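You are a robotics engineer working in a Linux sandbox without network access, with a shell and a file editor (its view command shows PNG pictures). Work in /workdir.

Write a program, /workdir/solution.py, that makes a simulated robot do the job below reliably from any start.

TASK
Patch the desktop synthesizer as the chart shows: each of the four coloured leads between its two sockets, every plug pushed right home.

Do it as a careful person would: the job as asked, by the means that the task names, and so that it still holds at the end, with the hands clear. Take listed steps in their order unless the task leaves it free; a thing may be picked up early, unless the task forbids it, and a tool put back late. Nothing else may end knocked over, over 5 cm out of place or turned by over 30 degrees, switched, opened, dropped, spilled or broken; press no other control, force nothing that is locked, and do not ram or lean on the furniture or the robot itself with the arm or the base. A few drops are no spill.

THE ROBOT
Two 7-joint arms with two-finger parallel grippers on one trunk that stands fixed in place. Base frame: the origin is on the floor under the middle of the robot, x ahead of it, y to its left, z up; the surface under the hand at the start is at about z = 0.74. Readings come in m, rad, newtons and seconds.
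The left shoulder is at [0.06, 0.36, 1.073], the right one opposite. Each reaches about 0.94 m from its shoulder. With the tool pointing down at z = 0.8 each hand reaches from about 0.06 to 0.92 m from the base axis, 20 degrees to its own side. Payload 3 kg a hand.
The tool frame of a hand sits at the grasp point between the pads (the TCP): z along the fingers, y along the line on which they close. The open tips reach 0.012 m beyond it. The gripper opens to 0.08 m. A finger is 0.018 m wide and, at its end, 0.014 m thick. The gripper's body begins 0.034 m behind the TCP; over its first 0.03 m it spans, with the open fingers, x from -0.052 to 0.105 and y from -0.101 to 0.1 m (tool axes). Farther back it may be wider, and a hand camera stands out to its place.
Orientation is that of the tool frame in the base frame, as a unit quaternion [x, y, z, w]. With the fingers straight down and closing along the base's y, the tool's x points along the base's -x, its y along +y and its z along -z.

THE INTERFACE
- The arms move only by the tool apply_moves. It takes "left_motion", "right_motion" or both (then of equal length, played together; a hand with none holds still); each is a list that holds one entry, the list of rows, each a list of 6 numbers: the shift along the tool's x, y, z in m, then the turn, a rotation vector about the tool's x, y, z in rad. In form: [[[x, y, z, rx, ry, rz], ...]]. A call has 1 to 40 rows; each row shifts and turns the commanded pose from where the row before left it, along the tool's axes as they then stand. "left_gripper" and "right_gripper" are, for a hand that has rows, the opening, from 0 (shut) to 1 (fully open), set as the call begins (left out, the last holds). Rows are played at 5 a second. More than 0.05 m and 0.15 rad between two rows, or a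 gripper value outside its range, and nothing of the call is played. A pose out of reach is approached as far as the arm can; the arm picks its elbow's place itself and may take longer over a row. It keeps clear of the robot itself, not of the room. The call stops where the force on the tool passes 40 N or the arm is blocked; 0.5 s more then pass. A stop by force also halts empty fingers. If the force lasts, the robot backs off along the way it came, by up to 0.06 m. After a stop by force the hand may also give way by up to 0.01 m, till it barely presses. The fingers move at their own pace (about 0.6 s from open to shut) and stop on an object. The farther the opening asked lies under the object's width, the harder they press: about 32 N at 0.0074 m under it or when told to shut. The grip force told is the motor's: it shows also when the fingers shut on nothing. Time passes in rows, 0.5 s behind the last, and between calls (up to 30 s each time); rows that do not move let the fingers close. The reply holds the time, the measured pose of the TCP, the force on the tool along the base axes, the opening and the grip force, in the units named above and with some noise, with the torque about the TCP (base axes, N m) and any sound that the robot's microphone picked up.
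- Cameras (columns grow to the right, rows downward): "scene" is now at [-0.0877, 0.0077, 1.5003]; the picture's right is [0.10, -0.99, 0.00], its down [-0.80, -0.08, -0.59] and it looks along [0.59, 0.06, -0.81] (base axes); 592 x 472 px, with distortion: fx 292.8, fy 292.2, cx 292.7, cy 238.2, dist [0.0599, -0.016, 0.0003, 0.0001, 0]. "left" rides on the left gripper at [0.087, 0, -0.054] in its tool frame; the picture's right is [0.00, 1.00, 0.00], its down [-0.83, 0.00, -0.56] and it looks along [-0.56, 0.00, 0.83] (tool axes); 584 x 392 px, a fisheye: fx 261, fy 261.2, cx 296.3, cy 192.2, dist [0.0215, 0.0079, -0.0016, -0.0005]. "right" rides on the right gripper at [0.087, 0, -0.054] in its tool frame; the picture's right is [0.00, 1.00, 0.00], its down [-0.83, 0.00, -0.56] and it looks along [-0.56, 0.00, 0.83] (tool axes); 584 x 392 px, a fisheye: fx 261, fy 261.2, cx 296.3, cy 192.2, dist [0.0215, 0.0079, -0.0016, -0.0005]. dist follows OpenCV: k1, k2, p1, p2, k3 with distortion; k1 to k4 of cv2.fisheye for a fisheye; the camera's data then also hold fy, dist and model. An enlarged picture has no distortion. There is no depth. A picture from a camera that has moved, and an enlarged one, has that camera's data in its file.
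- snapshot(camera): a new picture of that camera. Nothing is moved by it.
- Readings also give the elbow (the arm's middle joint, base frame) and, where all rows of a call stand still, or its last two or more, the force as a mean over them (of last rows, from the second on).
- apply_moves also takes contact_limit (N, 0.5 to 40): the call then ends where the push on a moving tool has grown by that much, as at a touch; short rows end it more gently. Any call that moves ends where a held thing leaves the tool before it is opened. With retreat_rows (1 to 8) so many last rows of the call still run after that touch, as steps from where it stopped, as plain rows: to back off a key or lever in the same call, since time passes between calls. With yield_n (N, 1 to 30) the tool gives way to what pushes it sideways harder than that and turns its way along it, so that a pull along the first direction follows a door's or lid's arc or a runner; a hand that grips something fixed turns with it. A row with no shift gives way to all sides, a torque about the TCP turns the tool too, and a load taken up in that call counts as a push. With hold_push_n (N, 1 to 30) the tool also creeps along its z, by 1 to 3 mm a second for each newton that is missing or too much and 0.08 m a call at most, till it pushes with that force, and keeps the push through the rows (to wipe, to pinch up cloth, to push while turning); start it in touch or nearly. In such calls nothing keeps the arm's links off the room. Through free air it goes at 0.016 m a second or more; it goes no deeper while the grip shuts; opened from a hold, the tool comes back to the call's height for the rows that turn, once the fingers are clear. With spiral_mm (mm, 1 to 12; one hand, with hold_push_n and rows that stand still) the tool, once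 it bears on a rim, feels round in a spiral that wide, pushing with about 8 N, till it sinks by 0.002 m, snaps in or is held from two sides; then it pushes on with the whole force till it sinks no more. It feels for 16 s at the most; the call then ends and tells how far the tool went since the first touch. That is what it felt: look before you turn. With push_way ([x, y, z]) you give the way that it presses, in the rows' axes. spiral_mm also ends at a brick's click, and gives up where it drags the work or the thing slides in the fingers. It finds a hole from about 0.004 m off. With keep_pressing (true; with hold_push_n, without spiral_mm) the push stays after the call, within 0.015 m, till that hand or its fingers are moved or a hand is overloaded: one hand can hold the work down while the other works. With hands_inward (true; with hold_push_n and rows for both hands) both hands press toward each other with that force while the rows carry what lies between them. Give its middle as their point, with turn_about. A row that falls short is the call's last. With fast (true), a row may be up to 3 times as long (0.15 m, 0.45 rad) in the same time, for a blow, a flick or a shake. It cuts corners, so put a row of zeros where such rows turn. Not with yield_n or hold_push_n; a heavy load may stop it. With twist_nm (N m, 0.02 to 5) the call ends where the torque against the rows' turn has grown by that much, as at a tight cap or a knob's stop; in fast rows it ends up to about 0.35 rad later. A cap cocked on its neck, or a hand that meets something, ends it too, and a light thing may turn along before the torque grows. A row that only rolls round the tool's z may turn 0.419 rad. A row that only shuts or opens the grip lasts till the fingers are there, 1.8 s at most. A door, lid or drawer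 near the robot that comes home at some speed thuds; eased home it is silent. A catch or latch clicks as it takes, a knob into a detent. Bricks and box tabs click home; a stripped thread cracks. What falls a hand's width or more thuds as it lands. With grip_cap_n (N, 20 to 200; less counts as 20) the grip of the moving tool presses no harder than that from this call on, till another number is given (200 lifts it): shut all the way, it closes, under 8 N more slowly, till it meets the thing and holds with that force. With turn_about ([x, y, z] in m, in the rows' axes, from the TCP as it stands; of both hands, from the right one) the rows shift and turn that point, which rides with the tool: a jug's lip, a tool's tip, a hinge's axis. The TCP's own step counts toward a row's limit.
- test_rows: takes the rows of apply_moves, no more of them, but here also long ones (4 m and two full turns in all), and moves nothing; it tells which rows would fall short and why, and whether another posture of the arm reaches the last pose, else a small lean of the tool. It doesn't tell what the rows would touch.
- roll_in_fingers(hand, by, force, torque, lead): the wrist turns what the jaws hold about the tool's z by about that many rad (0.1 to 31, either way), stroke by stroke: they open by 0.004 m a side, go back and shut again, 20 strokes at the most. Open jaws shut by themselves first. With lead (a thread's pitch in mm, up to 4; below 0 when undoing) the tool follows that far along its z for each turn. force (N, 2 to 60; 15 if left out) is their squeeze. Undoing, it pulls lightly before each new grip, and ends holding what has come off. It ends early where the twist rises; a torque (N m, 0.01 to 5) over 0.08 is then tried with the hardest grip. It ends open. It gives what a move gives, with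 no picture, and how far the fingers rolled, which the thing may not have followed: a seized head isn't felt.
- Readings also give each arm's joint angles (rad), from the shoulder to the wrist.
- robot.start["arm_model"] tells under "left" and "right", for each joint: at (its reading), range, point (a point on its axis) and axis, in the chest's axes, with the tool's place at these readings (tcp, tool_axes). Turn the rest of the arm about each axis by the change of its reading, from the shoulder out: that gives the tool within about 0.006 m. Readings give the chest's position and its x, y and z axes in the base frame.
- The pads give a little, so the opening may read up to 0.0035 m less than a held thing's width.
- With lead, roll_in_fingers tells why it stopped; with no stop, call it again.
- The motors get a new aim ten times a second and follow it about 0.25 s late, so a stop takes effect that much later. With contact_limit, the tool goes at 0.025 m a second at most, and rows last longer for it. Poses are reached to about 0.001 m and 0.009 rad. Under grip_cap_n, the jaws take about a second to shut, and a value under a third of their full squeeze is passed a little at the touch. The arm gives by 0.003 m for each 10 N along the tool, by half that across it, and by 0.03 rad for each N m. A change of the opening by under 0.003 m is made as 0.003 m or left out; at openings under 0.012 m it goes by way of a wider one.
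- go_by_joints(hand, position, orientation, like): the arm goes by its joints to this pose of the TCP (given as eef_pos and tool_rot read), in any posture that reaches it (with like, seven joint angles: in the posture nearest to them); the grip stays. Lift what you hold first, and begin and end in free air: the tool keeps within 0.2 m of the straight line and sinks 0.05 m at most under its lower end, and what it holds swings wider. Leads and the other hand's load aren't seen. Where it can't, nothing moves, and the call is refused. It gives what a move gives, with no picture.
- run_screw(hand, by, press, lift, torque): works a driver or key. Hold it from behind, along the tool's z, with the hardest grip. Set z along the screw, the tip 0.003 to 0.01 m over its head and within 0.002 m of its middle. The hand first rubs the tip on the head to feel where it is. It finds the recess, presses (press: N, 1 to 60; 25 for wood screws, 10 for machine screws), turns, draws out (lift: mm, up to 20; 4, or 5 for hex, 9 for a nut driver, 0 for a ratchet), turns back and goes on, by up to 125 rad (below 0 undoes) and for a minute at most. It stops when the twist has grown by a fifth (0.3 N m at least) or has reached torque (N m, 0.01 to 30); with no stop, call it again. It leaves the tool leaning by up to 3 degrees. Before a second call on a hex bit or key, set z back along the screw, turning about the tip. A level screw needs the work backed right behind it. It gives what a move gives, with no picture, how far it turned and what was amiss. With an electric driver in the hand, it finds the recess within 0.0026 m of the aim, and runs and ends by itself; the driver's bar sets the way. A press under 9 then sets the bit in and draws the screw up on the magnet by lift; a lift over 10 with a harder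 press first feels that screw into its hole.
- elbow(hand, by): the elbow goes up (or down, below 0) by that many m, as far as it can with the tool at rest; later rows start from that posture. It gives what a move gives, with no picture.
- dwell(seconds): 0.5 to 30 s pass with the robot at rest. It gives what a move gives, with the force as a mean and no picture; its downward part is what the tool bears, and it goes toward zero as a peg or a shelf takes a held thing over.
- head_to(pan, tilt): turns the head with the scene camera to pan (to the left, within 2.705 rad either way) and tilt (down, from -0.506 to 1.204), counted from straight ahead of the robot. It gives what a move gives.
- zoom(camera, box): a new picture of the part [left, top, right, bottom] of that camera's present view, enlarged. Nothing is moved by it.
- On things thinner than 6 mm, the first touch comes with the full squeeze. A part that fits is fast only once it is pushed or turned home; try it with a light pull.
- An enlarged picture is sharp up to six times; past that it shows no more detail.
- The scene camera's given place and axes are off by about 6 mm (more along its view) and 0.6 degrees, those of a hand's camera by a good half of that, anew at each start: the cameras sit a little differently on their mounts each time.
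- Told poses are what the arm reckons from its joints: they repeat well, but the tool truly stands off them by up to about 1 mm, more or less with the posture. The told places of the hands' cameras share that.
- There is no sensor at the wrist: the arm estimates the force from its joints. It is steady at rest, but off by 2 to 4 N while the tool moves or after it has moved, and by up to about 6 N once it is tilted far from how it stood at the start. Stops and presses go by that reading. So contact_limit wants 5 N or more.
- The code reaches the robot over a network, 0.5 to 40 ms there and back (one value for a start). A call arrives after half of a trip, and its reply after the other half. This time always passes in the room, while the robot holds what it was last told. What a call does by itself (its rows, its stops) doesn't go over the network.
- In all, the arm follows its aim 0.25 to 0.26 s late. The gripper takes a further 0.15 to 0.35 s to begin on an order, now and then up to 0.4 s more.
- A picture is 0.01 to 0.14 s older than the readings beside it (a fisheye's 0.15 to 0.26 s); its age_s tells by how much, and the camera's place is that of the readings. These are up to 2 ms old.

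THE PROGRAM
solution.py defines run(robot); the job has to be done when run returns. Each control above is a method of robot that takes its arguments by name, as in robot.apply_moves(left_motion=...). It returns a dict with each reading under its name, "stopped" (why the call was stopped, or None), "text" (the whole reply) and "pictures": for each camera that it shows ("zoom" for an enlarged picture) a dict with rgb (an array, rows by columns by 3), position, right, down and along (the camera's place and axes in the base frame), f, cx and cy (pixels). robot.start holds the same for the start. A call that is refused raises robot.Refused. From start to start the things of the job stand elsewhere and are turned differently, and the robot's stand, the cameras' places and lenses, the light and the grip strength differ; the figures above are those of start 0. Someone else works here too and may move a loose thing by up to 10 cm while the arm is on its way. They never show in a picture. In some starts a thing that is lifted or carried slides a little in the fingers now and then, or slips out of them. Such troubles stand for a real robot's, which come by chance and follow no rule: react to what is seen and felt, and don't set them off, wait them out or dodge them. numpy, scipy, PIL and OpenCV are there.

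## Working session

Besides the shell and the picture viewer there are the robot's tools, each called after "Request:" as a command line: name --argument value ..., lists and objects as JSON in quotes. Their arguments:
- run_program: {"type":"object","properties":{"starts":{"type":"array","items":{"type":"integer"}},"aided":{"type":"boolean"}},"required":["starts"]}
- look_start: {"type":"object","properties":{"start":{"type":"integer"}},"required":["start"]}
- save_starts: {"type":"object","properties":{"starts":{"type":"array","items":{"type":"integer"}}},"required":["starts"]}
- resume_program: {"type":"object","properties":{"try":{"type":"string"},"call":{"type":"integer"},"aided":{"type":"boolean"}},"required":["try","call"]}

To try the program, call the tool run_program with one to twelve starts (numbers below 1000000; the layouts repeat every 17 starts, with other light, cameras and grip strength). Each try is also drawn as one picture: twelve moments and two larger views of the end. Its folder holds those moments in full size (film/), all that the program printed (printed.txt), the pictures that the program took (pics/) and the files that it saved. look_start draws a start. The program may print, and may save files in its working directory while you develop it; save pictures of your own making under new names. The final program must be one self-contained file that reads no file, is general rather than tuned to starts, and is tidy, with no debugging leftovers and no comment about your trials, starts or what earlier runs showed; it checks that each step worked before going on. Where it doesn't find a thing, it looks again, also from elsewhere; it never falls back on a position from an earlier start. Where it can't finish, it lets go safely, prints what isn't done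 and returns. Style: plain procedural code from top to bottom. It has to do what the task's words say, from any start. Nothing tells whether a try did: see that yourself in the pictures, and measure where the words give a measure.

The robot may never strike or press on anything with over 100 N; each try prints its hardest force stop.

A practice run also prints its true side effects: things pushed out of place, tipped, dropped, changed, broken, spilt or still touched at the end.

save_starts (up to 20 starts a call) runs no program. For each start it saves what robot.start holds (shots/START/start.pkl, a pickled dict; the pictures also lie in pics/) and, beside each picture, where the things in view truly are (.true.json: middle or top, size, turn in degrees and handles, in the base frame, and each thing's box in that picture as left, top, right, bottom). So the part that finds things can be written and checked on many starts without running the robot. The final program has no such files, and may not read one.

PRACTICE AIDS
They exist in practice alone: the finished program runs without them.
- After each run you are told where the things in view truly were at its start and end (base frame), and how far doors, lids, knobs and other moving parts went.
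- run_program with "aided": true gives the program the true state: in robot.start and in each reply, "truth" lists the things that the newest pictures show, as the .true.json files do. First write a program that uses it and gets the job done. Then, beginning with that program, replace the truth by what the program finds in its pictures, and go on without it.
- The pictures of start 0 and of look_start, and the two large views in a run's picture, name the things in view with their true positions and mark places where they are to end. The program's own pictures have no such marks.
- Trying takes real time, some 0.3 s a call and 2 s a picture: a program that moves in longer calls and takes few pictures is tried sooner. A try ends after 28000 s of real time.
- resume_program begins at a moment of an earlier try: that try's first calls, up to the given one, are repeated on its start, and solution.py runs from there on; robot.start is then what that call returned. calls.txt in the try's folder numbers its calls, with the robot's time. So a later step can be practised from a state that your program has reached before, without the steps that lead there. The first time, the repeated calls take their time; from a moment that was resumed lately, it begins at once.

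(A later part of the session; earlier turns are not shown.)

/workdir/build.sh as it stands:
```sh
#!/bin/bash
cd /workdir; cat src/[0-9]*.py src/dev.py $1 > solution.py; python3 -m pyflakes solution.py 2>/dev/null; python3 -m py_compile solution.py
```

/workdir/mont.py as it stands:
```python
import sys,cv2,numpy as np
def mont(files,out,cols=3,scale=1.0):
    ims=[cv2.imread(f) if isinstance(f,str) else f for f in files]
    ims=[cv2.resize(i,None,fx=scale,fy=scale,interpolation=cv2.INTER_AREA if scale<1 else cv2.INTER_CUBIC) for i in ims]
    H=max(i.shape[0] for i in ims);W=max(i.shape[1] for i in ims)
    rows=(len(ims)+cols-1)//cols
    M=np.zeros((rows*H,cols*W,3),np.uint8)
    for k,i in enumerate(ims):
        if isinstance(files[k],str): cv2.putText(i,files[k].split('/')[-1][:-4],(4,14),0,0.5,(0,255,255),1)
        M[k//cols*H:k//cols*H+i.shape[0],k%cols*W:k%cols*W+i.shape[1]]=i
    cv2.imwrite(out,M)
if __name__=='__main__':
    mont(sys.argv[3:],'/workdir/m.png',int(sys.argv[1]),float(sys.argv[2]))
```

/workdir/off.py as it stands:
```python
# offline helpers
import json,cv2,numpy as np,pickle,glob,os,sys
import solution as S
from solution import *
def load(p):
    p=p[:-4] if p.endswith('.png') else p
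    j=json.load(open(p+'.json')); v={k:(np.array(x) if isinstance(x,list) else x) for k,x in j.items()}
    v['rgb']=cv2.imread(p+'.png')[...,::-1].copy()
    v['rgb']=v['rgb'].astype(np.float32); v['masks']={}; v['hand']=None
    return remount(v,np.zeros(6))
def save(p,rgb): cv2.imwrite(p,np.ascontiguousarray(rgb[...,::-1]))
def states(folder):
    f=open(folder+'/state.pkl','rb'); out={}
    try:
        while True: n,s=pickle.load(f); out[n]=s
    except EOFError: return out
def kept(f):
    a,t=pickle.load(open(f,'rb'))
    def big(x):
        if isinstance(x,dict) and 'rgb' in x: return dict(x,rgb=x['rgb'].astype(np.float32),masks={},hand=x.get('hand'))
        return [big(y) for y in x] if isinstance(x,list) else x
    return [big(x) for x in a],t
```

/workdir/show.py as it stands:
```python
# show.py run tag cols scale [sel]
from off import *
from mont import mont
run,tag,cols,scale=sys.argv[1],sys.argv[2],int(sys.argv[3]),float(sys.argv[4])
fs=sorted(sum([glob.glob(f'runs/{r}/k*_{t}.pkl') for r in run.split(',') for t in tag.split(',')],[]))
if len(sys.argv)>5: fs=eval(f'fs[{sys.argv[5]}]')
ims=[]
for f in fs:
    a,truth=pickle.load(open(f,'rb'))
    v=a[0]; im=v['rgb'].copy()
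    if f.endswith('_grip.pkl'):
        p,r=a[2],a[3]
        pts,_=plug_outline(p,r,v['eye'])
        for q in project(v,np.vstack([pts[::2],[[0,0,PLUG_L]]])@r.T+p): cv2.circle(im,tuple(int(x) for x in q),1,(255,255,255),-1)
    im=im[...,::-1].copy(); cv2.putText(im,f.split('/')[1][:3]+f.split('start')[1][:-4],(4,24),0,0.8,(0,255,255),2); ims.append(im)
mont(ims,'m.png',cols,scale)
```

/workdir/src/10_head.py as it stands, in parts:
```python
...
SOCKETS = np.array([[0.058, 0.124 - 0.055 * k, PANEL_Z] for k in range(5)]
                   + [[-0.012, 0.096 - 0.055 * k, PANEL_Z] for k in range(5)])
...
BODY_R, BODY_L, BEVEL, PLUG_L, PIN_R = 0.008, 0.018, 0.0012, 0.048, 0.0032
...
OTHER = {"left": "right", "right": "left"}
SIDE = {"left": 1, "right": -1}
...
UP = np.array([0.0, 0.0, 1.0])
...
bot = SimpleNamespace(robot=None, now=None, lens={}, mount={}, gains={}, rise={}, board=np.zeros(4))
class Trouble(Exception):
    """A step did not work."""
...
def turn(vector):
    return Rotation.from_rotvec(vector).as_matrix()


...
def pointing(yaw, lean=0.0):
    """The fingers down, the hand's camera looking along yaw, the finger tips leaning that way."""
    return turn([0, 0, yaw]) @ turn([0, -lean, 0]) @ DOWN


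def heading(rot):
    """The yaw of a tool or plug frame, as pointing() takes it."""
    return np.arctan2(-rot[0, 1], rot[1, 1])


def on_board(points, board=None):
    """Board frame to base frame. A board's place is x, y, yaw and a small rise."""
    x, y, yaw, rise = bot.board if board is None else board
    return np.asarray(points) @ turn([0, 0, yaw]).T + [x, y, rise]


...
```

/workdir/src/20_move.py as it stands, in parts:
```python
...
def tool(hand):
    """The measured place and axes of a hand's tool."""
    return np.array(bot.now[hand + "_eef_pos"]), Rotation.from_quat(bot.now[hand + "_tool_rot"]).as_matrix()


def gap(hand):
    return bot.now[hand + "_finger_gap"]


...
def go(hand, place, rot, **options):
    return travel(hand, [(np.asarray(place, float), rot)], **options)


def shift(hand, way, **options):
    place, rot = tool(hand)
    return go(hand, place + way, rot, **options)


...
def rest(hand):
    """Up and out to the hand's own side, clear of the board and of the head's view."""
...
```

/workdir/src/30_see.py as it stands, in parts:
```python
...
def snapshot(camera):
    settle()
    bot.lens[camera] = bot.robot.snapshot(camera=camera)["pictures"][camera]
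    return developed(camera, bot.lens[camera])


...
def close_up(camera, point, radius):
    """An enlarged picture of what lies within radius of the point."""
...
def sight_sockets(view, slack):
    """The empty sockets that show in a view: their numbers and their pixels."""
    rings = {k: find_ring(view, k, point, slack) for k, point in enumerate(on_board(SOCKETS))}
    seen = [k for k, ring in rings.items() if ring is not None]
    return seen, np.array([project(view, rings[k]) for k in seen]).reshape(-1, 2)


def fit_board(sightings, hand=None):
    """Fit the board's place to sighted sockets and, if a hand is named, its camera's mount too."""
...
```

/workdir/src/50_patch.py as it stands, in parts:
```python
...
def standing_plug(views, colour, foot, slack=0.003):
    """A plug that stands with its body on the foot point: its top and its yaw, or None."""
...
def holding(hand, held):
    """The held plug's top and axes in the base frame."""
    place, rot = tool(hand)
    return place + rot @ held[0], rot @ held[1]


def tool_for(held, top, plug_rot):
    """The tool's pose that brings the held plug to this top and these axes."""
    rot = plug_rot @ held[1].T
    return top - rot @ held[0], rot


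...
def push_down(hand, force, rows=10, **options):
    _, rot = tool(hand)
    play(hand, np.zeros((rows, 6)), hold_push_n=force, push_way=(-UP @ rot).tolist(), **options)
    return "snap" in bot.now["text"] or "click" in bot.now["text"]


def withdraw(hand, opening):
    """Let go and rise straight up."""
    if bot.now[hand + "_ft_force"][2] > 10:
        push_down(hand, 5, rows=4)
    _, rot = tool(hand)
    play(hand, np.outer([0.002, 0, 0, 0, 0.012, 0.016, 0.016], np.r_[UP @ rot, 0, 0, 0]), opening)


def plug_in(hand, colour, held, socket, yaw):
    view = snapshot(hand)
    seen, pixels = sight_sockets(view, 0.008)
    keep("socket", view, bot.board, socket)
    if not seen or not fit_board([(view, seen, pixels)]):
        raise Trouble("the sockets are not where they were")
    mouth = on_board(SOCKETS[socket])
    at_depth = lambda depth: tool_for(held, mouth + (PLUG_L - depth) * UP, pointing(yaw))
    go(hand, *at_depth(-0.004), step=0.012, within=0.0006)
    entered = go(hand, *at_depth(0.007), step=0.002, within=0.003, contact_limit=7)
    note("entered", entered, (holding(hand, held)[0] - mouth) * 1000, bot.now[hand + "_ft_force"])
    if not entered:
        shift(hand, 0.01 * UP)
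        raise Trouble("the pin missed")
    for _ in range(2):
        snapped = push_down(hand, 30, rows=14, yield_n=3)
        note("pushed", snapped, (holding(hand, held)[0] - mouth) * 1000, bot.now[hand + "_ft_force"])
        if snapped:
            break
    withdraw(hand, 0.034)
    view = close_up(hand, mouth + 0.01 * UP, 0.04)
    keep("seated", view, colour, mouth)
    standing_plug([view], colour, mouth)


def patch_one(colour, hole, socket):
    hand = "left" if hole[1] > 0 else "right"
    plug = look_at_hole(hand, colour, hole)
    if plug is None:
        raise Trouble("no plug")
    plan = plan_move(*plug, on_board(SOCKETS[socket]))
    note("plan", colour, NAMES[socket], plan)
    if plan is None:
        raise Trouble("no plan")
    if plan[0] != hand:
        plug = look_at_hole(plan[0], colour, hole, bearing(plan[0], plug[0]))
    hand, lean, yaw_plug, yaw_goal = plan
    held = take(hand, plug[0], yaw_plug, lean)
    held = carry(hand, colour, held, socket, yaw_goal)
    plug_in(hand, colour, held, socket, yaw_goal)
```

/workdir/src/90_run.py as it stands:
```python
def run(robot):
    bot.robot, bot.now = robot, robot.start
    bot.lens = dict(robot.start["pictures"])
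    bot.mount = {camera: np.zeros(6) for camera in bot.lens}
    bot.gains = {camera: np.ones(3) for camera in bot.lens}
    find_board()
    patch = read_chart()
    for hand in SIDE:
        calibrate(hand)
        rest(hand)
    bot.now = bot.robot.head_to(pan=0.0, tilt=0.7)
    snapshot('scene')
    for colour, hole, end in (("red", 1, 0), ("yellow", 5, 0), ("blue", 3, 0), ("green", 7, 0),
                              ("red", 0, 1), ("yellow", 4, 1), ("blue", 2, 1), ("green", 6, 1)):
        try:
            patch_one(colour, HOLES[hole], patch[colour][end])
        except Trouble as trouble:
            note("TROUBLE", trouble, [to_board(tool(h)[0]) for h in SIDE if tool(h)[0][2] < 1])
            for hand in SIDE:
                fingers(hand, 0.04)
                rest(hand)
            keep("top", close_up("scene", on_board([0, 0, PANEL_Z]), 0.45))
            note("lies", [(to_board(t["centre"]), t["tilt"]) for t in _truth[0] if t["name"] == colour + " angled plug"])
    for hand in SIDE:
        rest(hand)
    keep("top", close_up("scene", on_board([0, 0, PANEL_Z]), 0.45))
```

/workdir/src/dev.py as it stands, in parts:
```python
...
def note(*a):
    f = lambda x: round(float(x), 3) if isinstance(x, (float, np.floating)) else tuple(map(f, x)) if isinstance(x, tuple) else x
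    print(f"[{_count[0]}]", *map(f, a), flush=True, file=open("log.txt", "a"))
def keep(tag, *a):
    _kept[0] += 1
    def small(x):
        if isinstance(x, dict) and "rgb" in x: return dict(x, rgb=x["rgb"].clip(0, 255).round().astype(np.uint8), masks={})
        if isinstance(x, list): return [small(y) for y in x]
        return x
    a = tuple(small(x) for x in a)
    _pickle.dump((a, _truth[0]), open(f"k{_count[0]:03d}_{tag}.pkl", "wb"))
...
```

```bash
cd /workdir && for s in 6 10 11 13; do d=runs/019_start$s; echo "== $d"; grep -E 'plan|truth|grip|entered|pushed' $d/log.txt | sed 's/array//g' | cut -c1-150; done
```

```text
== runs/019_start6
[48] plan red OSC OUT ('left', 0.0, 0.008, 0.004)
[56] truth [([-13.098,   1.637,  24.732])]
[56] grip [-0.522 -0.756  0.005] [ 0.003  0.001 -0.001] 0.8
[59] truth [([-13.485,   1.442,  24.438])]
[59] grip [-1.075 -0.679 -0.07 ] [ 0.002 -0.001  0.002] 0.779
[65] entered False [-0.09   0.017 46.398] [-0.9, -0.2, 1.1]
[74] plan yellow ENV OUT ('right', 0.0, 0.013, 0.007)
[82] truth [([-12.563,  -0.258,  24.707])]
[82] grip [0.861 0.344 0.16 ] [-0.001  0.003  0.005] 0.789
[85] truth [([-13.068,   0.136,  24.707])]
[85] grip [0.12  0.288 0.059] [-0.003  0.     0.144] 0.646
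[89] entered True [-0.18  -0.237 41.2  ] [-1.4, 1.0, 2.2]
[90] pushed True [-0.777 -0.338 17.893] [-2.6, -2.0, 28.1]
[98] plan blue FILTER OUT ('left', 0.262, 0.008, 0.004)
[106] truth [([-12.645,   0.878,  24.007])]
[106] grip [ 0.204 -0.278  0.057] [ 0.002 -0.     0.026] 0.412
[109] truth [([-12.444,   1.479,  24.267])]
[109] grip [ 0.165 -0.43   0.052] [ 0.003 -0.003 -0.001] 0.541
[113] entered True [ 0.438 -0.058 41.102] [-2.0, 2.7, 1.2]
[114] pushed True [-0.456  1.252 17.612] [-5.1, 4.4, 27.6]
[122] plan green LFO OUT ('right', 0.0, 0.005, 0.008)
[132] truth [([-13.477,  -0.066,  24.407])]
[132] grip [0.246 0.349 0.106] [-0.001  0.006  0.019] 0.723
[135] truth [([-12.979,   0.711,  23.306])]
[135] grip [-0.034  0.842  0.024] [-0.004  0.002  0.04 ] 0.653
[141] entered True [-0.052  0.07  40.697] [0.0, -1.4, 1.8]
[142] pushed True [-0.639 -0.033 17.607] [-4.5, -3.3, 28.6]
[150] plan red FILTER IN ('left', 0.0, 0.036, 0.004)
[160] truth [([-12.913,   1.498,  24.007])]
[160] grip [-0.227 -0.887  0.026] [0.002 0.    0.029] 0.787
[163] truth [([-12.623,   2.161,  24.899])]
[163] grip [ 0.095 -0.496 -0.028] [ 0.001 -0.007 -0.023] 0.768
[167] entered True [-0.06   0.068 40.602] [-1.5, -0.4, 1.5]
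[168] pushed False [-0.448  1.471 23.605] [-3.8, 1.2, 29.9]
[169] pushed False [-0.646  1.67  23.506] [-1.1, 0.4, 29.8]
[177] plan yellow CUTOFF IN ('right', 0.0, 0.399, 0.007)
[186] truth [([-12.223,  -0.223,  24.906])]
[186] grip [0.808 0.756 0.185] [-0.002  0.01   0.016] 0.809
[189] truth [([-12.292,   0.259,  24.694])]
[189] grip [0.424 0.548 0.091] [-0.001  0.001 -0.078] 0.705
[195] entered True [ 0.446  0.385 41.198] [-0.5, -0.2, 2.6]
[196] pushed False [-0.346 -0.511 27.691] [-2.5, -2.6, 30.1]
[197] pushed False [-0.444 -0.71  27.489] [-2.4, -0.6, 30.2]
[205] plan blue AMP IN ('left', 0.175, -0.865, -0.083)
[213] truth [([-10.334,   1.254,  24.97 ])]
[213] grip [0.438 0.041 0.111] [-0.001 -0.003 -0.04 ] 0.872
[216] truth [([-11.586,   1.019,  25.001])]
[216] grip [ 1.033 -0.32   0.11 ] [ 0.002 -0.005 -0.108] 0.448
[220] entered True [ 0.023  0.596 40.299] [-1.1, 1.3, 0.5]
[221] pushed True [ 0.327  1.804 17.513] [-4.4, 1.9, 30.4]
[229] plan green PITCH IN ('right', 0.0, 0.625, 0.009)
[237] truth [([-10.978,  -1.152,  25.717])]
[237] grip [0.969 0.43  0.164] [-0.002  0.008  0.009] 0.604
[240] truth [([-11.601,  -1.126,  25.154])]
[240] grip [0.994 0.366 0.145] [-0.     0.004 -0.051] 0.628
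[244] entered True [-0.067  0.463 40.805] [-0.4, -2.3, 1.1]
[245] pushed True [-0.063  0.058 18.206] [-1.9, -2.5, 28.2]
== runs/019_start10
[48] plan red OSC OUT ('left', 0.0, -0.0, -0.003)
[56] truth [([-12.723,   0.356,  24.453])]
[56] grip [ 0.146 -0.14   0.079] [ 0.002  0.    -0.044] 0.747
[59] truth [([-12.423,   0.256,  24.254])]
[59] grip [-0.364  0.19   0.016] [-0.    -0.004 -0.077] 0.74
[63] entered True [-0.218  0.298 41.399] [-0.7, -0.9, 0.3]
[64] pushed True [-0.617  0.297 17.8  ] [-4.9, 0.1, 30.0]
[72] plan yellow ENV OUT ('right', 0.175, 0.007, 0.0)
[80] truth [([-12.471,  -0.792,  25.709])]
[80] grip [0.53  0.87  0.097] [-0.002 -0.001  0.002] 0.721
[83] truth [([-12.973,  -0.342,  24.61 ])]
[83] grip [ 0.095  0.822 -0.006] [-0.004 -0.002  0.112] 0.628
[89] entered False [ 0.582  0.504 46.3  ] [-0.1, 1.1, -0.1]
[98] plan blue FILTER OUT ('left', 0.0, -0.004, -0.002)
[106] truth [([-11.878,  -0.207,  24.957])]
[106] grip [0.391 0.193 0.104] [ 0.     0.001 -0.093] 0.521
[109] truth [([-10.562,   1.518,  24.792])]
[109] grip [0.562 0.339 0.132] [-0.001  0.001 -0.056] 0.406
[115] entered True [-0.643  0.093 40.898] [0.7, -0.7, -0.3]
[116] pushed True [-0.342  0.092 17.799] [0.3, -0.2, 28.3]
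[124] plan green LFO OUT ('right', 0.0, 0.003, -0.0)
[132] truth [([-12.577,  -0.955,  25.01 ])]
[132] grip [0.263 0.829 0.094] [-0.003 -0.002 -0.028] 0.642
[135] truth [([-12.382,   0.423,  25.809])]
[135] grip [0.864 1.001 0.08 ] [-0.004  0.002  0.117] 0.656
[139] entered True [ 0.054 -0.168 40.5  ] [0.0, 0.6, 1.9]
[140] pushed True [-0.34  -0.463 17.403] [-2.6, -1.4, 30.0]
[148] plan red FILTER IN ('left', 0.0, -0.179, -0.003)
[156] truth [([-12.081,  -0.391,  25.078])]
[156] grip [0.987 0.095 0.187] [0.    0.008 0.002] 0.84
[159] truth [([-11.814,   0.231,  24.029])]
[159] grip [ 0.638 -0.146  0.153] [0.001 0.012 0.018] 0.811
[165] entered True [ 0.26  -0.048 40.798] [-0.4, 0.2, 0.3]
[166] pushed True [-0.233  0.353 17.403] [-2.0, 0.1, 29.1]
[174] plan yellow CUTOFF IN ('right', 0.0, 0.365, -0.001)
[182] truth [([-11.58 ,  -0.746,  25.21 ])]
[182] grip [0.151 0.544 0.09 ] [-0.002  0.007 -0.069] 0.698
[185] truth [([-10.829,  -0.292,  26.665])]
[185] grip [1.81  0.6   0.171] [-0.002  0.008  0.112] 0.629
[190] entered True [ 0.035 -0.141 40.597] [0.0, 0.5, 1.3]
[191] pushed False [ 0.441 -0.44  24.497] [0.6, 0.3, 27.8]
[192] pushed False [ 0.342 -0.441 24.497] [0.0, -0.5, 29.7]
[200] plan blue AMP IN ('left', 0.0, -0.827, -0.002)
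[208] truth [([-11.617,   0.276,  24.157])]
[208] grip [-0.353  0.539  0.061] [-0.003 -0.    -0.044] 0.823
[212] truth [([-10.026,   0.285,  25.6  ])]
[212] grip [0.383 0.159 0.088] [-0.     0.002 -0.023] 0.495
[218] entered False [-0.152  0.26  46.398] [0.2, -1.2, -0.6]
[227] plan green PITCH IN ('right', 0.262, 0.575, 0.001)
[235] truth [([-11.247,  -0.833,  25.497])]
[235] grip [0.219 0.372 0.048] [-0.003  0.001  0.   ] 0.447
[238] truth [([-11.611,  -1.043,  25.657])]
[238] grip [0.749 0.161 0.143] [0.    0.005 0.133] 0.541
[242] entered True [ 0.129  0.146 41.503] [1.0, 0.0, 2.1]
[243] pushed True [-0.489 -0.484 17.674] [1.1, -2.0, 28.6]
== runs/019_start11
[48] plan red OSC OUT ('left', 0.087, -0.002, 0.005)
[56] truth [([-12.64 ,   0.232,  24.594])]
[56] grip [ 0.23  -0.299  0.082] [ 0.002  0.003 -0.015] 0.605
[59] truth [([-13.346,   0.378,  23.848])]
[59] grip [-0.054 -0.137 -0.022] [ 0.002 -0.011 -0.097] 0.674
[63] entered True [-0.031  0.301 41.201] [1.1, -0.5, -1.0]
[64] pushed True [-0.826  1.003 16.725] [-4.1, 2.3, 29.8]
[72] plan yellow ENV OUT ('right', 0.0, 0.011, 0.001)
[80] truth [([-13.794,  -0.67 ,  24.666])]
[80] grip [-0.132  0.728 -0.009] [-0.002  0.001  0.069] 0.602
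[83] truth [([-12.897,  -0.384,  24.516])]
[83] grip [-0.067  0.983  0.028] [-0.004  0.001 -0.025] 0.557
[88] entered True [-0.231 -0.158 40.899] [1.2, 0.7, 0.5]
[89] pushed True [-0.707 -0.548 15.597] [0.1, -1.2, 28.6]
[97] plan blue FILTER OUT ('left', 0.349, -0.003, -0.17)
[105] truth [([-13.667,  -0.051,  24.99 ])]
[105] grip [0.538 0.126 0.165] [-0.  0. -0.] 0.337
[108] truth [([-13.545,   0.639,  24.407])]
[108] grip [ 0.27  -0.07   0.146] [-0.     0.001 -0.   ] 0.36
[114] entered False [ 0.04   0.396 47.003] [0.9, 1.9, -2.3]
[123] plan green LFO OUT ('right', 0.0, 0.003, 0.002)
[131] truth [([-13.12 ,  -1.038,  24.364])]
[131] grip [0.004 0.384 0.03 ] [-0.001  0.003 -0.002] 0.567
[134] truth [([-12.622,  -0.487,  23.866])]
[134] grip [0.072 0.543 0.074] [-0.004  0.006 -0.051] 0.536
[138] entered True [-0.264  0.113 40.798] [0.0, 0.6, 0.2]
[139] pushed True [-0.05  -0.485 16.291] [-3.1, -0.8, 28.6]
[147] plan red FILTER IN ('left', 0.0, -0.156, 0.004)
[155] truth [([-12.15 ,  -0.23 ,  25.314])]
[155] grip [ 1.237 -0.608  0.168] [0.003 0.005 0.016] 0.656
[158] truth [([-12.332,  -0.528,  24.33 ])]
[158] grip [ 1.139 -0.529  0.201] [0.003 0.011 0.019] 0.793
[162] entered True [-0.646  0.527 40.493] [0.4, 0.0, -1.2]
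[163] pushed False [-0.544  1.227 28.093] [-2.1, 1.3, 30.2]
[164] pushed False [-0.544  1.327 27.993] [-2.1, 1.0, 30.3]
[172] plan yellow CUTOFF IN ('right', 0.0, 0.42, 0.001)
[180] truth [([-12.24 ,  -1.794,  25.146])]
[180] grip [0.343 0.428 0.003] [-0.001 -0.001  0.081] 0.673
[183] truth [([-11.497,  -1.378,  24.411])]
[183] grip [0.485 0.601 0.064] [-0.002  0.005  0.003] 0.576
[187] entered True [ 0.826  0.299 40.903] [0.7, 0.0, -1.2]
[188] pushed True [ 0.141  0.097 16.598] [-2.8, -0.7, 28.0]
[196] plan blue AMP IN ('left', 0.349, -0.786, -0.082)
[204] truth [([-10.979,   0.514,  24.795])]
[204] grip [ 0.635 -0.13   0.359] [0.001 0.007 0.014] 0.465
[207] truth [([-10.914,   0.409,  24.506])]
[207] grip [0.494 0.344 0.202] [-0.001  0.    -0.   ] 0.314
[211] entered True [ 0.358  0.512 40.699] [1.1, -0.3, -2.0]
[212] pushed True [ 0.346  1.617 16.276] [1.7, 2.3, 28.9]
[220] plan green PITCH IN ('right', 0.0, 0.643, 0.005)
[228] truth [([-11.215,  -1.695,  24.224])]
[228] grip [-0.04   0.524  0.024] [-0.003  0.003 -0.019] 0.537
[231] truth [([-12.322,  -1.407,  24.591])]
[231] grip [ 0.832 -0.038  0.15 ] [-0.001  0.01  -0.028] 0.505
[237] entered True [ 0.064  0.212 41.299] [-0.9, 1.9, -0.2]
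[238] pushed False [ 0.566  0.104 19.899] [0.8, 1.8, 24.7]
[239] pushed True [ 0.268  0.103 18.199] [1.4, 0.9, 29.1]
== runs/019_start13
[48] plan red OSC OUT ('left', 0.0, 0.001, -0.001)
[56] truth [([-13.016,  -0.354,  23.261])]
[56] grip [0.42  1.471 0.1  ] [-0.004  0.007  0.001] 0.755
[59] truth [([-13.279,  -1.394,  23.483])]
[59] grip [0.394 1.11  0.144] [ 0.001  0.001 -0.191] 0.719
[63] entered True [ 0.186 -0.392 40.702] [0.8, -1.8, 2.0]
[64] pushed True [-0.201 -1.596 17.51 ] [-2.8, -1.0, 29.5]
[72] plan yellow ENV OUT ('right', 0.262, -0.288, -0.001)
[80] truth [([-12.71 ,   2.371,  24.952])]
[80] grip [-0.241  0.81   0.173] [-0.006  0.002 -0.221] 0.774
[83] truth [([-12.249,   2.205,  25.536])]
[83] grip [0.62  0.522 0.161] [-0.002  0.001  0.   ] 0.447
[89] entered False [ 0.182  0.894 46.609] [0.6, -0.9, 0.9]
[98] plan blue FILTER OUT ('left', 0.0, -0.003, -0.0)
[108] truth [([-13.345,  -0.363,  24.186])]
[108] grip [0.11  0.845 0.062] [-0.003  0.001 -0.084] 0.489
[111] truth [([-12.492,  -0.465,  23.263])]
[111] grip [-0.188  0.43   0.04 ] [-0.002 -0.002 -0.102] 0.495
[115] entered True [ 0.013 -0.135 40.899] [-0.6, 0.3, 1.6]
[116] pushed True [ 0.033 -1.333 16.895] [-2.9, -0.7, 29.1]
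[124] plan green LFO OUT ('right', 0.087, 0.002, 0.175)
[132] truth [([-11.756,  -0.377,  25.578])]
[132] grip [0.846 0.137 0.176] [-0.001  0.004 -0.018] 0.455
[135] truth [([-11.641,  -0.459,  25.784])]
[135] grip [0.752 0.211 0.066] [-0.003 -0.006  0.077] 0.456
[141] entered True [-0.105  0.378 41.703] [0.4, -1.0, 3.9]
[142] pushed True [ 0.597 -0.114 16.613] [-4.9, -2.0, 28.1]
[150] plan red FILTER IN ('left', 0.0, -0.097, -0.0)
[158] truth [([-11.331,  -0.8  ,  23.262])]
[158] grip [1.788 1.349 0.222] [-0.004  0.008  0.008] 0.828
[161] truth [([-11.953,  -0.493,  23.238])]
[161] grip [1.312 1.414 0.176] [-0.005  0.009  0.002] 0.787
[167] entered True [ 0.164 -0.12  41.095] [-0.5, -3.6, 3.3]
[168] pushed True [ 0.568 -1.321 17.509] [-4.6, -1.4, 28.8]
[176] plan yellow CUTOFF IN ('right', 0.0, 0.399, -0.0)
[185] truth [([-11.308,  -0.56 ,  26.081])]
[185] grip [1.315 0.321 0.208] [0.001 0.012 0.006] 0.817
[188] truth [([-11.033,  -0.546,  25.432])]
[188] grip [0.719 0.686 0.079] [-0.001  0.005  0.062] 0.698
[194] entered True [-0.228  0.207 41.6  ] [-1.6, 1.5, 2.4]
[195] pushed False [ 0.371  0.005 21.102] [-0.8, 0.0, 28.4]
[196] pushed False [ 0.27   0.005 21.003] [-1.2, -0.5, 29.7]
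[204] plan blue AMP IN ('left', 0.0, -0.812, 0.0)
[213] truth [([-12.848,  -0.156,  23.086])]
[213] grip [-0.225  0.837  0.06 ] [-0.004 -0.004 -0.065] 0.606
[216] truth [([-13.362,  -0.698,  23.227])]
[216] grip [-0.42   0.62   0.012] [-0.004 -0.001 -0.119] 0.385
[221] entered True [ 0.134 -0.818 41.6  ] [-1.7, -1.7, 2.0]
[222] pushed False [-0.358 -1.32  26.399] [-2.0, 0.0, 29.3]
[223] pushed False [-0.358 -1.32  26.399] [-2.1, 0.0, 29.5]
[231] plan green PITCH IN ('right', 0.349, 0.598, 0.438)
[240] truth [([-11.131,   0.359,  25.175])]
[240] grip [0.345 0.041 0.142] [-0.004  0.001  0.   ] 0.372
[243] truth [([-10.861,   0.102,  25.072])]
[243] grip [0.62  0.28  0.179] [-0.005  0.001  0.   ] 0.407
[249] entered True [ 0.425 -0.173 41.298] [-1.4, 0.7, 4.8]
[250] pushed True [ 0.337 -0.065 15.624] [-4.2, -0.3, 27.4]
```

```bash
cd /workdir && for s in 5 7 9 12 15 16; do d=runs/019_start$s; echo "== $d"; grep -E 'truth' $d/log.txt | sed 's/array//g; s/truth//; s/[][()]//g' | awk '{printf "%s%s%s%s | ", $1":", $2, $3, $4} END {print ""}' | sed 's/\([0-9]\.[0-9]\)[0-9]*/\1/g'; done; python3 show.py 019_start5,019_start9,019_start15,019_start16 top 2 0.9
```

```text
== runs/019_start5
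56:-13.4,-1.1, | 59:-13.2,-1.2,23.8 | 82:-11.9,-1.0,24.8 | 85:-12.2,-0.7,25.3 | 108:-14.0,-1.3,24.6 | 111:-13.3,-1.4,24.9 | 133:-11.9,-0.3, | 136:-10.7,0.0,25.6 | 156:-13.3,-0.8,24.9 | 159:-13.3,-0.5, | 183:-11.4,-1.4,25.3 | 186:-12.0,-1.6, | 208:-13.5,0.6,24.8 | 211:-13.0,0.4,24.4 | 234:-9.7,-0.4,24.8 | 237:-10.2,-0.2, | 
== runs/019_start7
56:-12.6,-0.7,23.4 | 59:-11.4,0.0,22.9 | 82:-11.3,0.6, | 85:-11.2,-0.1, | 108:-12.5,-0.9,23.4 | 111:-13.1,-0.6, | 133:-11.6,0.6,23.8 | 136:-11.9,-0.3,23.2 | 159:-12.1,-0.4,24.3 | 162:-12.5,-0.0,23.5 | 185:-11.5,-0.5,23.1 | 188:-11.3,-0.5,23.2 | 211:-12.8,0.6,23.7 | 214:-11.7,-0.6,23.8 | 238:-11.6,-0.4,23.2 | 241:-10.7,-0.0,22.1 | 
== runs/019_start9
56:-11.9,-0.2,24.3 | 59:-11.4,0.0,23.7 | 82:-13.7,-0.8,25.1 | 85:-13.3,-0.5,24.7 | 107:-11.1,1.3, | 110:-11.5,-0.3,24.7 | 132:-13.1,-0.5,25.0 | 135:-13.3,-0.6, | 158:-11.6,0.2,24.8 | 161:-12.3,-0.2,24.9 | 182:-12.1,-0.8,25.0 | 185:-12.4,-0.8,25.8 | 208:-11.0,1.1,24.5 | 211:-10.8,0.5, | 233:-11.3,-1.3,26.1 | 236:-10.8,-1.2,25.5 | 
== runs/019_start12
57:-11.2,-1.6, | 60:-10.8,-1.7,24.9 | 84:-13.6,0.1,24.7 | 87:-13.2,0.4,24.1 | 110:-11.5,-0.7,24.6 | 113:-9.8,-1.2,25.4 | 135:-12.5,0.7, | 138:-12.0,1.2,24.4 | 161:-11.5,-0.6,26.1 | 164:-11.5,-0.4, | 187:-12.3,-0.8,25.3 | 190:-12.3,0.3,25.2 | 211:-10.8,-1.0, | 214:-10.3,-1.0,25.7 | 237:-13.0,-0.0,24.5 | 240:-11.5,-0.5,24.3 | 
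== runs/019_start15
57:-13.0,-1.2,23.3 | 60:-12.7,-1.1,23.0 | 83:-11.9,0.2,26.1 | 86:-12.2,0.2,25.1 | 108:-13.3,-0.9, | 111:-12.9,-1.4, | 134:-11.1,0.0,25.5 | 137:-11.7,0.1,25.3 | 160:-12.4,-1.0,24.4 | 163:-12.5,-1.5,24.7 | 185:-10.5,-0.3,25.5 | 188:-11.6,-0.4,25.5 | 209:-13.4,0.0,23.7 | 212:-12.7,-0.5,23.6 | 236:-10.3,-0.3,26.4 | 239:-9.2,-0.1,27.0 | 
== runs/019_start16
57:-11.7,0.4,24.6 | 60:-11.7,0.5,24.6 | 83:-12.9,0.6,26.5 | 86:-12.1,1.2,26.6 | 109:-11.8,0.8,24.4 | 112:-11.6,0.8,24.5 | 134:-12.3,0.3,26.9 | 137:-12.4,0.0,27.2 | 161:-11.9,0.9, | 164:-11.2,0.4,24.8 | 186:-12.1,0.1, | 189:-11.6,0.2,26.7 | 212:-10.7,0.4, | 216:-10.8,-0.5,24.5 | 239:-12.0,-0.1,26.8 | 242:-10.1,0.3, | 
```

View /workdir/m.png

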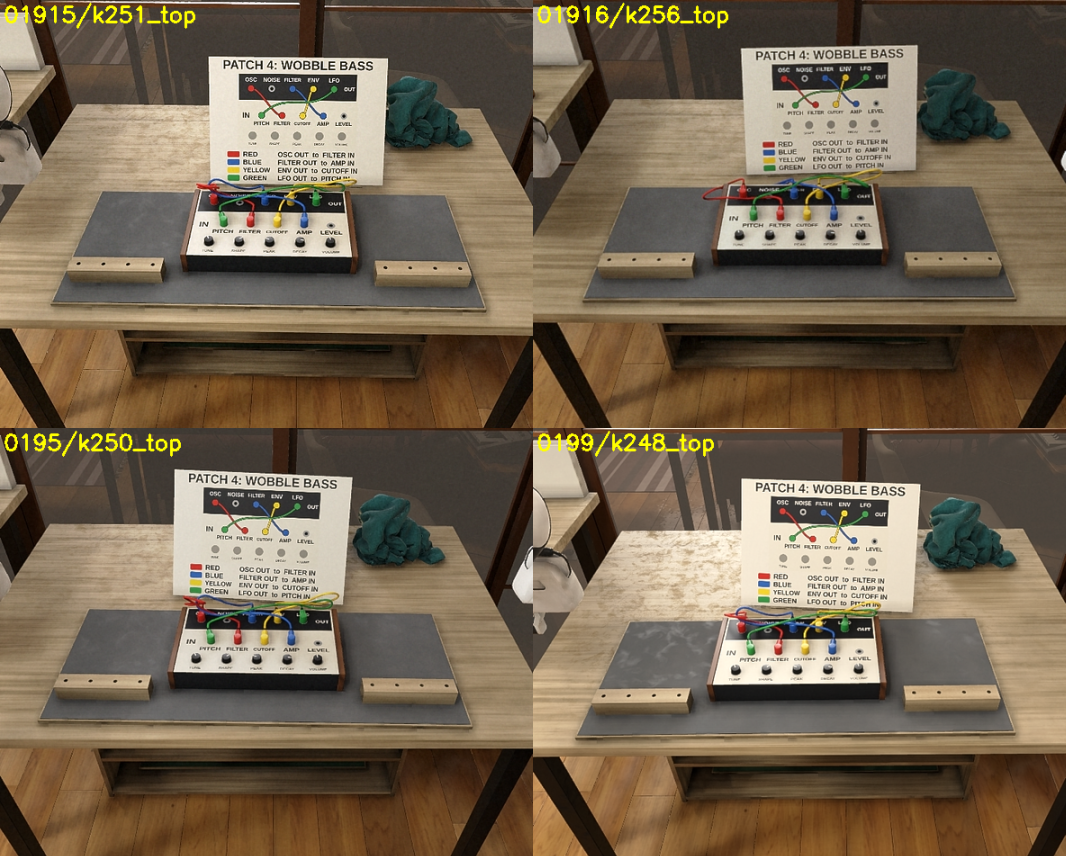

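```bash
cd /workdir && python3 - <<'E'
import re
p='src/50_patch.py'; s=open(p).read()
a=s.index('def plug_in('); b=s.index('def patch_one(')
s=s[:a]+'''def watching_pose(hand, point, yaw):
    """A pose from which a hand's camera sees a plug at this point and yaw from the side."""
    yaw = np.clip(yaw - SIDE[hand] * np.radians(65), -1.6, 1.6)
    return point + turn([0, 0, yaw]) @ [-0.17, 0, 0.09], pointing(yaw, np.radians(33))


def side_look(hand, colour, held, socket):
    watcher = OTHER[hand]
    top, plug_rot = holding(hand, held)
    middle = top + 0.025 * plug_rot[:, 2]
    own = close_up(hand, middle, 0.04)
    ok = go(watcher, *watching_pose(watcher, middle, heading(plug_rot)), opening=0.06, within=0.01)
    note("watching", ok, bot.now["stopped"])
    side = close_up(watcher, middle - 0.005 * UP, 0.045)
    keep("side", side, own, colour, held, tool(hand), gap(hand), socket, bot.board)
    rest(watcher)


def enter(hand, held, mouth, yaw):
    """Lower the pin onto a point; tells whether it found a hole there."""
    at_depth = lambda depth: tool_for(held, mouth + (PLUG_L - depth) * UP, pointing(yaw))
    depth = lambda: mouth[2] + PLUG_L - holding(hand, held)[0][2]
    go(hand, *at_depth(-0.004), step=0.012, within=0.0006, contact_limit=10)
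    if not go(hand, *at_depth(0.007), step=0.002, contact_limit=7):
        note("touched", depth() * 1000, bot.now[hand + "_ft_force"], bot.now["stopped"])
        push_down(hand, 9, rows=6, yield_n=3)
        note("eased", depth() * 1000, (holding(hand, held)[0] - mouth) * 1000, bot.now[hand + "_ft_force"])
    if depth() > 0.0045:
        return True
    shift(hand, (depth() + 0.004) * UP)
    return False


def plug_in(hand, colour, held, socket, yaw):
    view = snapshot(hand)
    seen, pixels = sight_sockets(view, 0.008)
    keep("socket", view, bot.board, socket)
    if not seen or not fit_board([(view, seen, pixels)]):
        raise Trouble("the sockets are not where they were")
    mouth = on_board(SOCKETS[socket])
    go(hand, *tool_for(held, mouth + (PLUG_L + 0.012) * UP, pointing(yaw)), step=0.012)
    side_look(hand, colour, held, socket)
    for x, y in ((0, 0), (2, 0), (-2, 0), (1, 1.7), (-1, -1.7), (1, -1.7), (-1, 1.7), (4, 0), (-4, 0)):
        if enter(hand, held, mouth + pointing(yaw) @ [x / 1000, y / 1000, 0], yaw):
            note("entered", x, y, (holding(hand, held)[0] - mouth) * 1000, bot.now[hand + "_ft_force"])
            break
    else:
        raise Trouble("the pin missed")
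    for _ in range(2):
        snapped = push_down(hand, 30, rows=14, yield_n=3)
        note("pushed", snapped, (holding(hand, held)[0] - mouth) * 1000, bot.now[hand + "_ft_force"])
        if snapped:
            break
    withdraw(hand, 0.034)
    view = close_up(hand, mouth + 0.01 * UP, 0.04)
    keep("seated", view, colour, mouth)
    standing_plug([view], colour, mouth)


'''+s[b:]
open(p,'w').write(s)
p='src/90_run.py'; s=open(p).read()
s=s.replace('''("red", 0, 1), ("yellow", 4, 1), ("blue", 2, 1), ("green", 6, 1)''','''("green", 6, 1), ("blue", 2, 1), ("yellow", 4, 1), ("red", 0, 1)''')
open(p,'w').write(s)
E
./build.sh
```

```text
(no output)
```

Request:
run_program --starts '[1,2,3,6,11,13]' --aided true

```text
start 1: the program ran to its end; ended at 424 s after 304 calls; force stops 0; side effects: none; picture: runs/020_start1/film.png
truly, at the start (base frame, m): red angled lead middle [0.734, 0.372, 0.766]; red angled plug middle [0.624, 0.397, 0.779], turned -90.0 degrees; red angled plug middle [0.623, 0.349, 0.779], turned -90.0 degrees; blue angled lead middle [0.735, 0.468, 0.766]; blue angled plug middle [0.624, 0.493, 0.779], turned -90.0 degrees; blue angled plug middle [0.624, 0.445, 0.779], turned -90.0 degrees; yellow angled lead middle [0.731, -0.126, 0.766]; yellow angled plug middle [0.62, -0.101, 0.779], turned -90.0 degrees; yellow angled plug middle [0.619, -0.149, 0.779], turned -90.0 degrees; green angled lead middle [0.73, -0.222, 0.766]; green angled plug middle [0.619, -0.197, 0.779], turned -90.0 degrees; green angled plug middle [0.619, -0.245, 0.779], turned -90.0 degrees; desktop synthesizer middle [0.72, 0.123, 0.782], turned -90.0 degrees; patching board middle [0.71, 0.123, 0.762], turned -90.0 degrees
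truly, at the end (base frame, m): red angled lead middle [0.779, 0.21, 0.831]; red angled plug middle [0.79, 0.245, 0.797], turned -97.0 degrees; red angled plug middle [0.72, 0.162, 0.797], turned -101.0 degrees; blue angled lead middle [0.775, 0.158, 0.83]; blue angled plug middle [0.79, 0.136, 0.797], turned -92.0 degrees; blue angled plug middle [0.719, 0.054, 0.797], turned -90.0 degrees; yellow angled lead middle [0.806, 0.028, 0.82]; yellow angled plug middle [0.719, 0.11, 0.797], turned -87.0 degrees; yellow angled plug middle [0.789, 0.082, 0.797], turned -87.0 degrees; green angled lead middle [0.807, 0.072, 0.814]; green angled plug middle [0.72, 0.218, 0.797], turned -98.0 degrees; green angled plug middle [0.789, 0.028, 0.797], turned -82.0 degrees

start 2: the program ran to its end; ended at 315 s after 234 calls; force stops 0; side effects: none; picture: runs/020_start2/film.png
truly, at the start (base frame, m): red angled lead middle [0.736, 0.144, 0.766]; red angled plug middle [0.625, 0.169, 0.779], turned -91.0 degrees; red angled plug middle [0.625, 0.121, 0.779], turned -90.0 degrees; blue angled lead middle [0.737, 0.24, 0.766]; blue angled plug middle [0.626, 0.265, 0.779], turned -90.0 degrees; blue angled plug middle [0.625, 0.217, 0.779], turned -90.0 degrees; yellow angled lead middle [0.732, -0.354, 0.766]; yellow angled plug middle [0.621, -0.329, 0.779], turned -91.0 degrees; yellow angled plug middle [0.62, -0.377, 0.779], turned -90.0 degrees; green angled lead middle [0.731, -0.45, 0.766]; green angled plug middle [0.62, -0.425, 0.779], turned -91.0 degrees; green angled plug middle [0.62, -0.473, 0.779], turned -90.0 degrees; desktop synthesizer middle [0.721, -0.105, 0.782], turned -90.0 degrees; patching board middle [0.711, -0.105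, 0.762], turned -90.0 degrees
truly, at the end (base frame, m): red angled lead middle [0.76, 0.041, 0.826]; red angled plug middle [0.792, 0.017, 0.797], turned -100.0 degrees; red angled plug middle [0.621, 0.115, 0.796], turned -114.0 degrees; blue angled lead middle [0.793, -0.068, 0.814]; blue angled plug middle [0.79, -0.094, 0.797], turned -106.0 degrees; blue angled plug middle [0.72, -0.176, 0.797], turned -101.0 degrees; yellow angled lead middle [0.763, -0.259, 0.796]; yellow angled plug middle [0.72, -0.119, 0.797], turned -94.0 degrees; yellow angled plug middle [0.62, -0.371, 0.779], turned -64.0 degrees; green angled lead middle [0.728, -0.451, 0.766]; green angled plug middle [0.617, -0.439, 0.79], turned -129.0 degrees; green angled plug middle [0.619, -0.474, 0.779], turned -90.0 degrees; order slip middle [0.82, 0.63, 0.88], its own corners [[0.715, 0.704, 0.88], [0.715, 0.556, 0.88], [0.925, 0.556, 0.88], [0.925, 0.704, 0.88]], 99% lying open

start 3: the program ran to its end; ended at 479 s after 354 calls; force stops 0; side effects: none; picture: runs/020_start3/film.png
truly, at the start (base frame, m): red angled lead middle [0.743, 0.313, 0.766]; red angled plug middle [0.632, 0.338, 0.779], turned -90.0 degrees; red angled plug middle [0.632, 0.29, 0.779], turned -90.0 degrees; blue angled lead middle [0.744, 0.41, 0.766]; blue angled plug middle [0.633, 0.434, 0.779], turned -90.0 degrees; blue angled plug middle [0.632, 0.386, 0.779], turned -90.0 degrees; yellow angled lead middle [0.741, -0.185, 0.766]; yellow angled plug middle [0.63, -0.16, 0.779], turned -90.0 degrees; yellow angled plug middle [0.63, -0.208, 0.779], turned -90.0 degrees; green angled lead middle [0.741, -0.281, 0.766]; green angled plug middle [0.63, -0.256, 0.779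], turned -90.0 degrees; green angled plug middle [0.63, -0.304, 0.779], turned -90.0 degrees; desktop synthesizer middle [0.73, 0.065, 0.782], turned -90.0 degrees; patching board middle [0.72, 0.065, 0.762], turned -90.0 degrees
truly, at the end (base frame, m): red angled lead middle [0.808, 0.213, 0.817]; red angled plug middle [0.8, 0.19, 0.797], turned -84.0 degrees; red angled plug middle [0.729, 0.107, 0.8], turned -84.0 degrees; blue angled lead middle [0.763, 0.09, 0.81]; blue angled plug middle [0.799, 0.078, 0.797], turned -90.0 degrees; blue angled plug middle [0.75, -0.021, 0.811], turned -7.0 degrees; yellow angled lead middle [0.816, -0.031, 0.82]; yellow angled plug middle [0.729, 0.051, 0.797], turned -87.0 degrees; yellow angled plug middle [0.799, 0.025, 0.797], turned -83.0 degrees; green angled lead middle [0.814, 0.012, 0.817]; green angled plug middle [0.73, 0.16, 0.797], turned -92.0 degrees; green angled plug middle [0.799, -0.031, 0.797], turned -87.0 degrees

start 6: the program ran to its end; ended at 430 s after 312 calls; force stops 0; side effects: none; picture: runs/020_start6/film.png
truly, at the start (base frame, m): red angled lead middle [0.737, 0.183, 0.766]; red angled plug middle [0.625, 0.207, 0.779], turned -90.0 degrees; red angled plug middle [0.626, 0.159, 0.779], turned -90.0 degrees; blue angled lead middle [0.736, 0.279, 0.766]; blue angled plug middle [0.625, 0.303, 0.779], turned -90.0 degrees; blue angled plug middle [0.625, 0.255, 0.779], turned -90.0 degrees; yellow angled lead middle [0.738, -0.315, 0.766]; yellow angled plug middle [0.627, -0.291, 0.779], turned -90.0 degrees; yellow angled plug middle [0.627, -0.339, 0.779], turned -90.0 degrees; green angled lead middle [0.738, -0.411, 0.766]; green angled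 plug middle [0.627, -0.387, 0.779], turned -90.0 degrees; green angled plug middle [0.627, -0.435, 0.779], turned -90.0 degrees; desktop synthesizer middle [0.725, -0.066, 0.782], turned -90.0 degrees; patching board middle [0.715, -0.066, 0.762], turned -90.0 degrees
truly, at the end (base frame, m): red angled lead middle [0.786, 0.056, 0.83]; red angled plug middle [0.794, 0.057, 0.797], turned -94.0 degrees; red angled plug middle [0.724, -0.026, 0.8], turned -96.0 degrees; blue angled lead middle [0.764, -0.043, 0.809]; blue angled plug middle [0.794, -0.052, 0.797], turned -88.0 degrees; blue angled plug middle [0.724, -0.135, 0.797], turned -91.0 degrees; yellow angled lead middle [0.812, -0.162, 0.82]; yellow angled plug middle [0.724, -0.081, 0.797], turned -92.0 degrees; yellow angled plug middle [0.794, -0.106, 0.797], turned -87.0 degrees; green angled lead middle [0.811, -0.118, 0.816]; green angled plug middle [0.724, 0.029, 0.797], turned -93.0 degrees; green angled plug middle [0.795, -0.161, 0.797], turned -84.0 degrees

start 11: the program ran to its end; ended at 436 s after 313 calls; force stops 0; side effects: none; picture: runs/020_start11/film.png
truly, at the start (base frame, m): red angled lead middle [0.739, 0.146, 0.766]; red angled plug middle [0.628, 0.17, 0.779], turned -90.0 degrees; red angled plug middle [0.628, 0.122, 0.779], turned -90.0 degrees; blue angled lead middle [0.739, 0.243, 0.766]; blue angled plug middle [0.628, 0.266, 0.779], turned -90.0 degrees; blue angled plug middle [0.628, 0.218, 0.779], turned -90.0 degrees; yellow angled lead middle [0.74, -0.352, 0.766]; yellow angled plug middle [0.629, -0.328, 0.779], turned -90.0 degrees; yellow angled plug middle [0.629, -0.376, 0.779], turned -90.0 degrees; green angled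 lead middle [0.74, -0.448, 0.766]; green angled plug middle [0.629, -0.424, 0.779], turned -90.0 degrees; green angled plug middle [0.629, -0.472, 0.779], turned -90.0 degrees; desktop synthesizer middle [0.727, -0.103, 0.782], turned -90.0 degrees; patching board middle [0.717, -0.103, 0.762], turned -90.0 degrees
truly, at the end (base frame, m): red angled lead middle [0.786, -0.011, 0.823]; red angled plug middle [0.796, 0.022, 0.797], turned -85.0 degrees; red angled plug middle [0.726, -0.063, 0.797], turned -96.0 degrees; blue angled lead middle [0.784, -0.069, 0.82]; blue angled plug middle [0.796, -0.091, 0.797], turned -100.0 degrees; blue angled plug middle [0.727, -0.173, 0.797], turned -98.0 degrees; yellow angled lead middle [0.814, -0.197, 0.82]; yellow angled plug middle [0.726, -0.116, 0.797], turned -87.0 degrees; yellow angled plug middle [0.797, -0.142, 0.797], turned -85.0 degrees; green angled lead middle [0.815, -0.153, 0.816]; green angled plug middle [0.726, -0.007, 0.797], turned -93.0 degrees; green angled plug middle [0.797, -0.197, 0.797], turned -82.0 degrees

start 13: the program ran to its end; ended at 427 s after 304 calls; force stops 1, the hardest at 40 N; side effects: none; picture: runs/020_start13/film.png
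truly, at the start (base frame, m): red angled lead middle [0.742, 0.339, 0.766]; red angled plug middle [0.631, 0.363, 0.779], turned -90.0 degrees; red angled plug middle [0.631, 0.315, 0.779], turned -90.0 degrees; blue angled lead middle [0.742, 0.435, 0.766]; blue angled plug middle [0.631, 0.459, 0.779], turned -90.0 degrees; blue angled plug middle [0.631, 0.411, 0.779], turned -90.0 degrees; yellow angled lead middle [0.742, -0.159, 0.766]; yellow angled plug middle [0.631, -0.135, 0.779], turned -90.0 degrees; yellow angled plug middle [0.631, -0.183, 0.779], turned -90.0 degrees; green angled lead middle [0.742, -0.255, 0.766]; green angled plug middle [0.631, -0.231, 0.779], turned -90.0 degrees; green angled plug middle [0.631, -0.279, 0.779], turned -90.0 degrees; desktop synthesizer middle [0.73, 0.09, 0.782], turned -90.0 degrees; patching board middle [0.72, 0.09, 0.762], turned -90.0 degrees
truly, at the end (base frame, m): red angled lead middle [0.805, 0.234, 0.82]; red angled plug middle [0.799, 0.216, 0.797], turned -81.0 degrees; red angled plug middle [0.729, 0.132, 0.801], turned -88.0 degrees; blue angled lead middle [0.766, 0.119, 0.808]; blue angled plug middle [0.799, 0.106, 0.797], turned -81.0 degrees; blue angled plug middle [0.729, 0.023, 0.797], turned -81.0 degrees; yellow angled lead middle [0.83, -0.002, 0.806]; yellow angled plug middle [0.729, 0.076, 0.797], turned -89.0 degrees; yellow angled plug middle [0.8, 0.05, 0.797], turned -87.0 degrees; green angled lead middle [0.817, 0.06, 0.812]; green angled plug middle [0.728, 0.191, 0.797], turned -65.0 degrees; green angled plug middle [0.799, -0.002, 0.797], turned -69.0 degrees
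```

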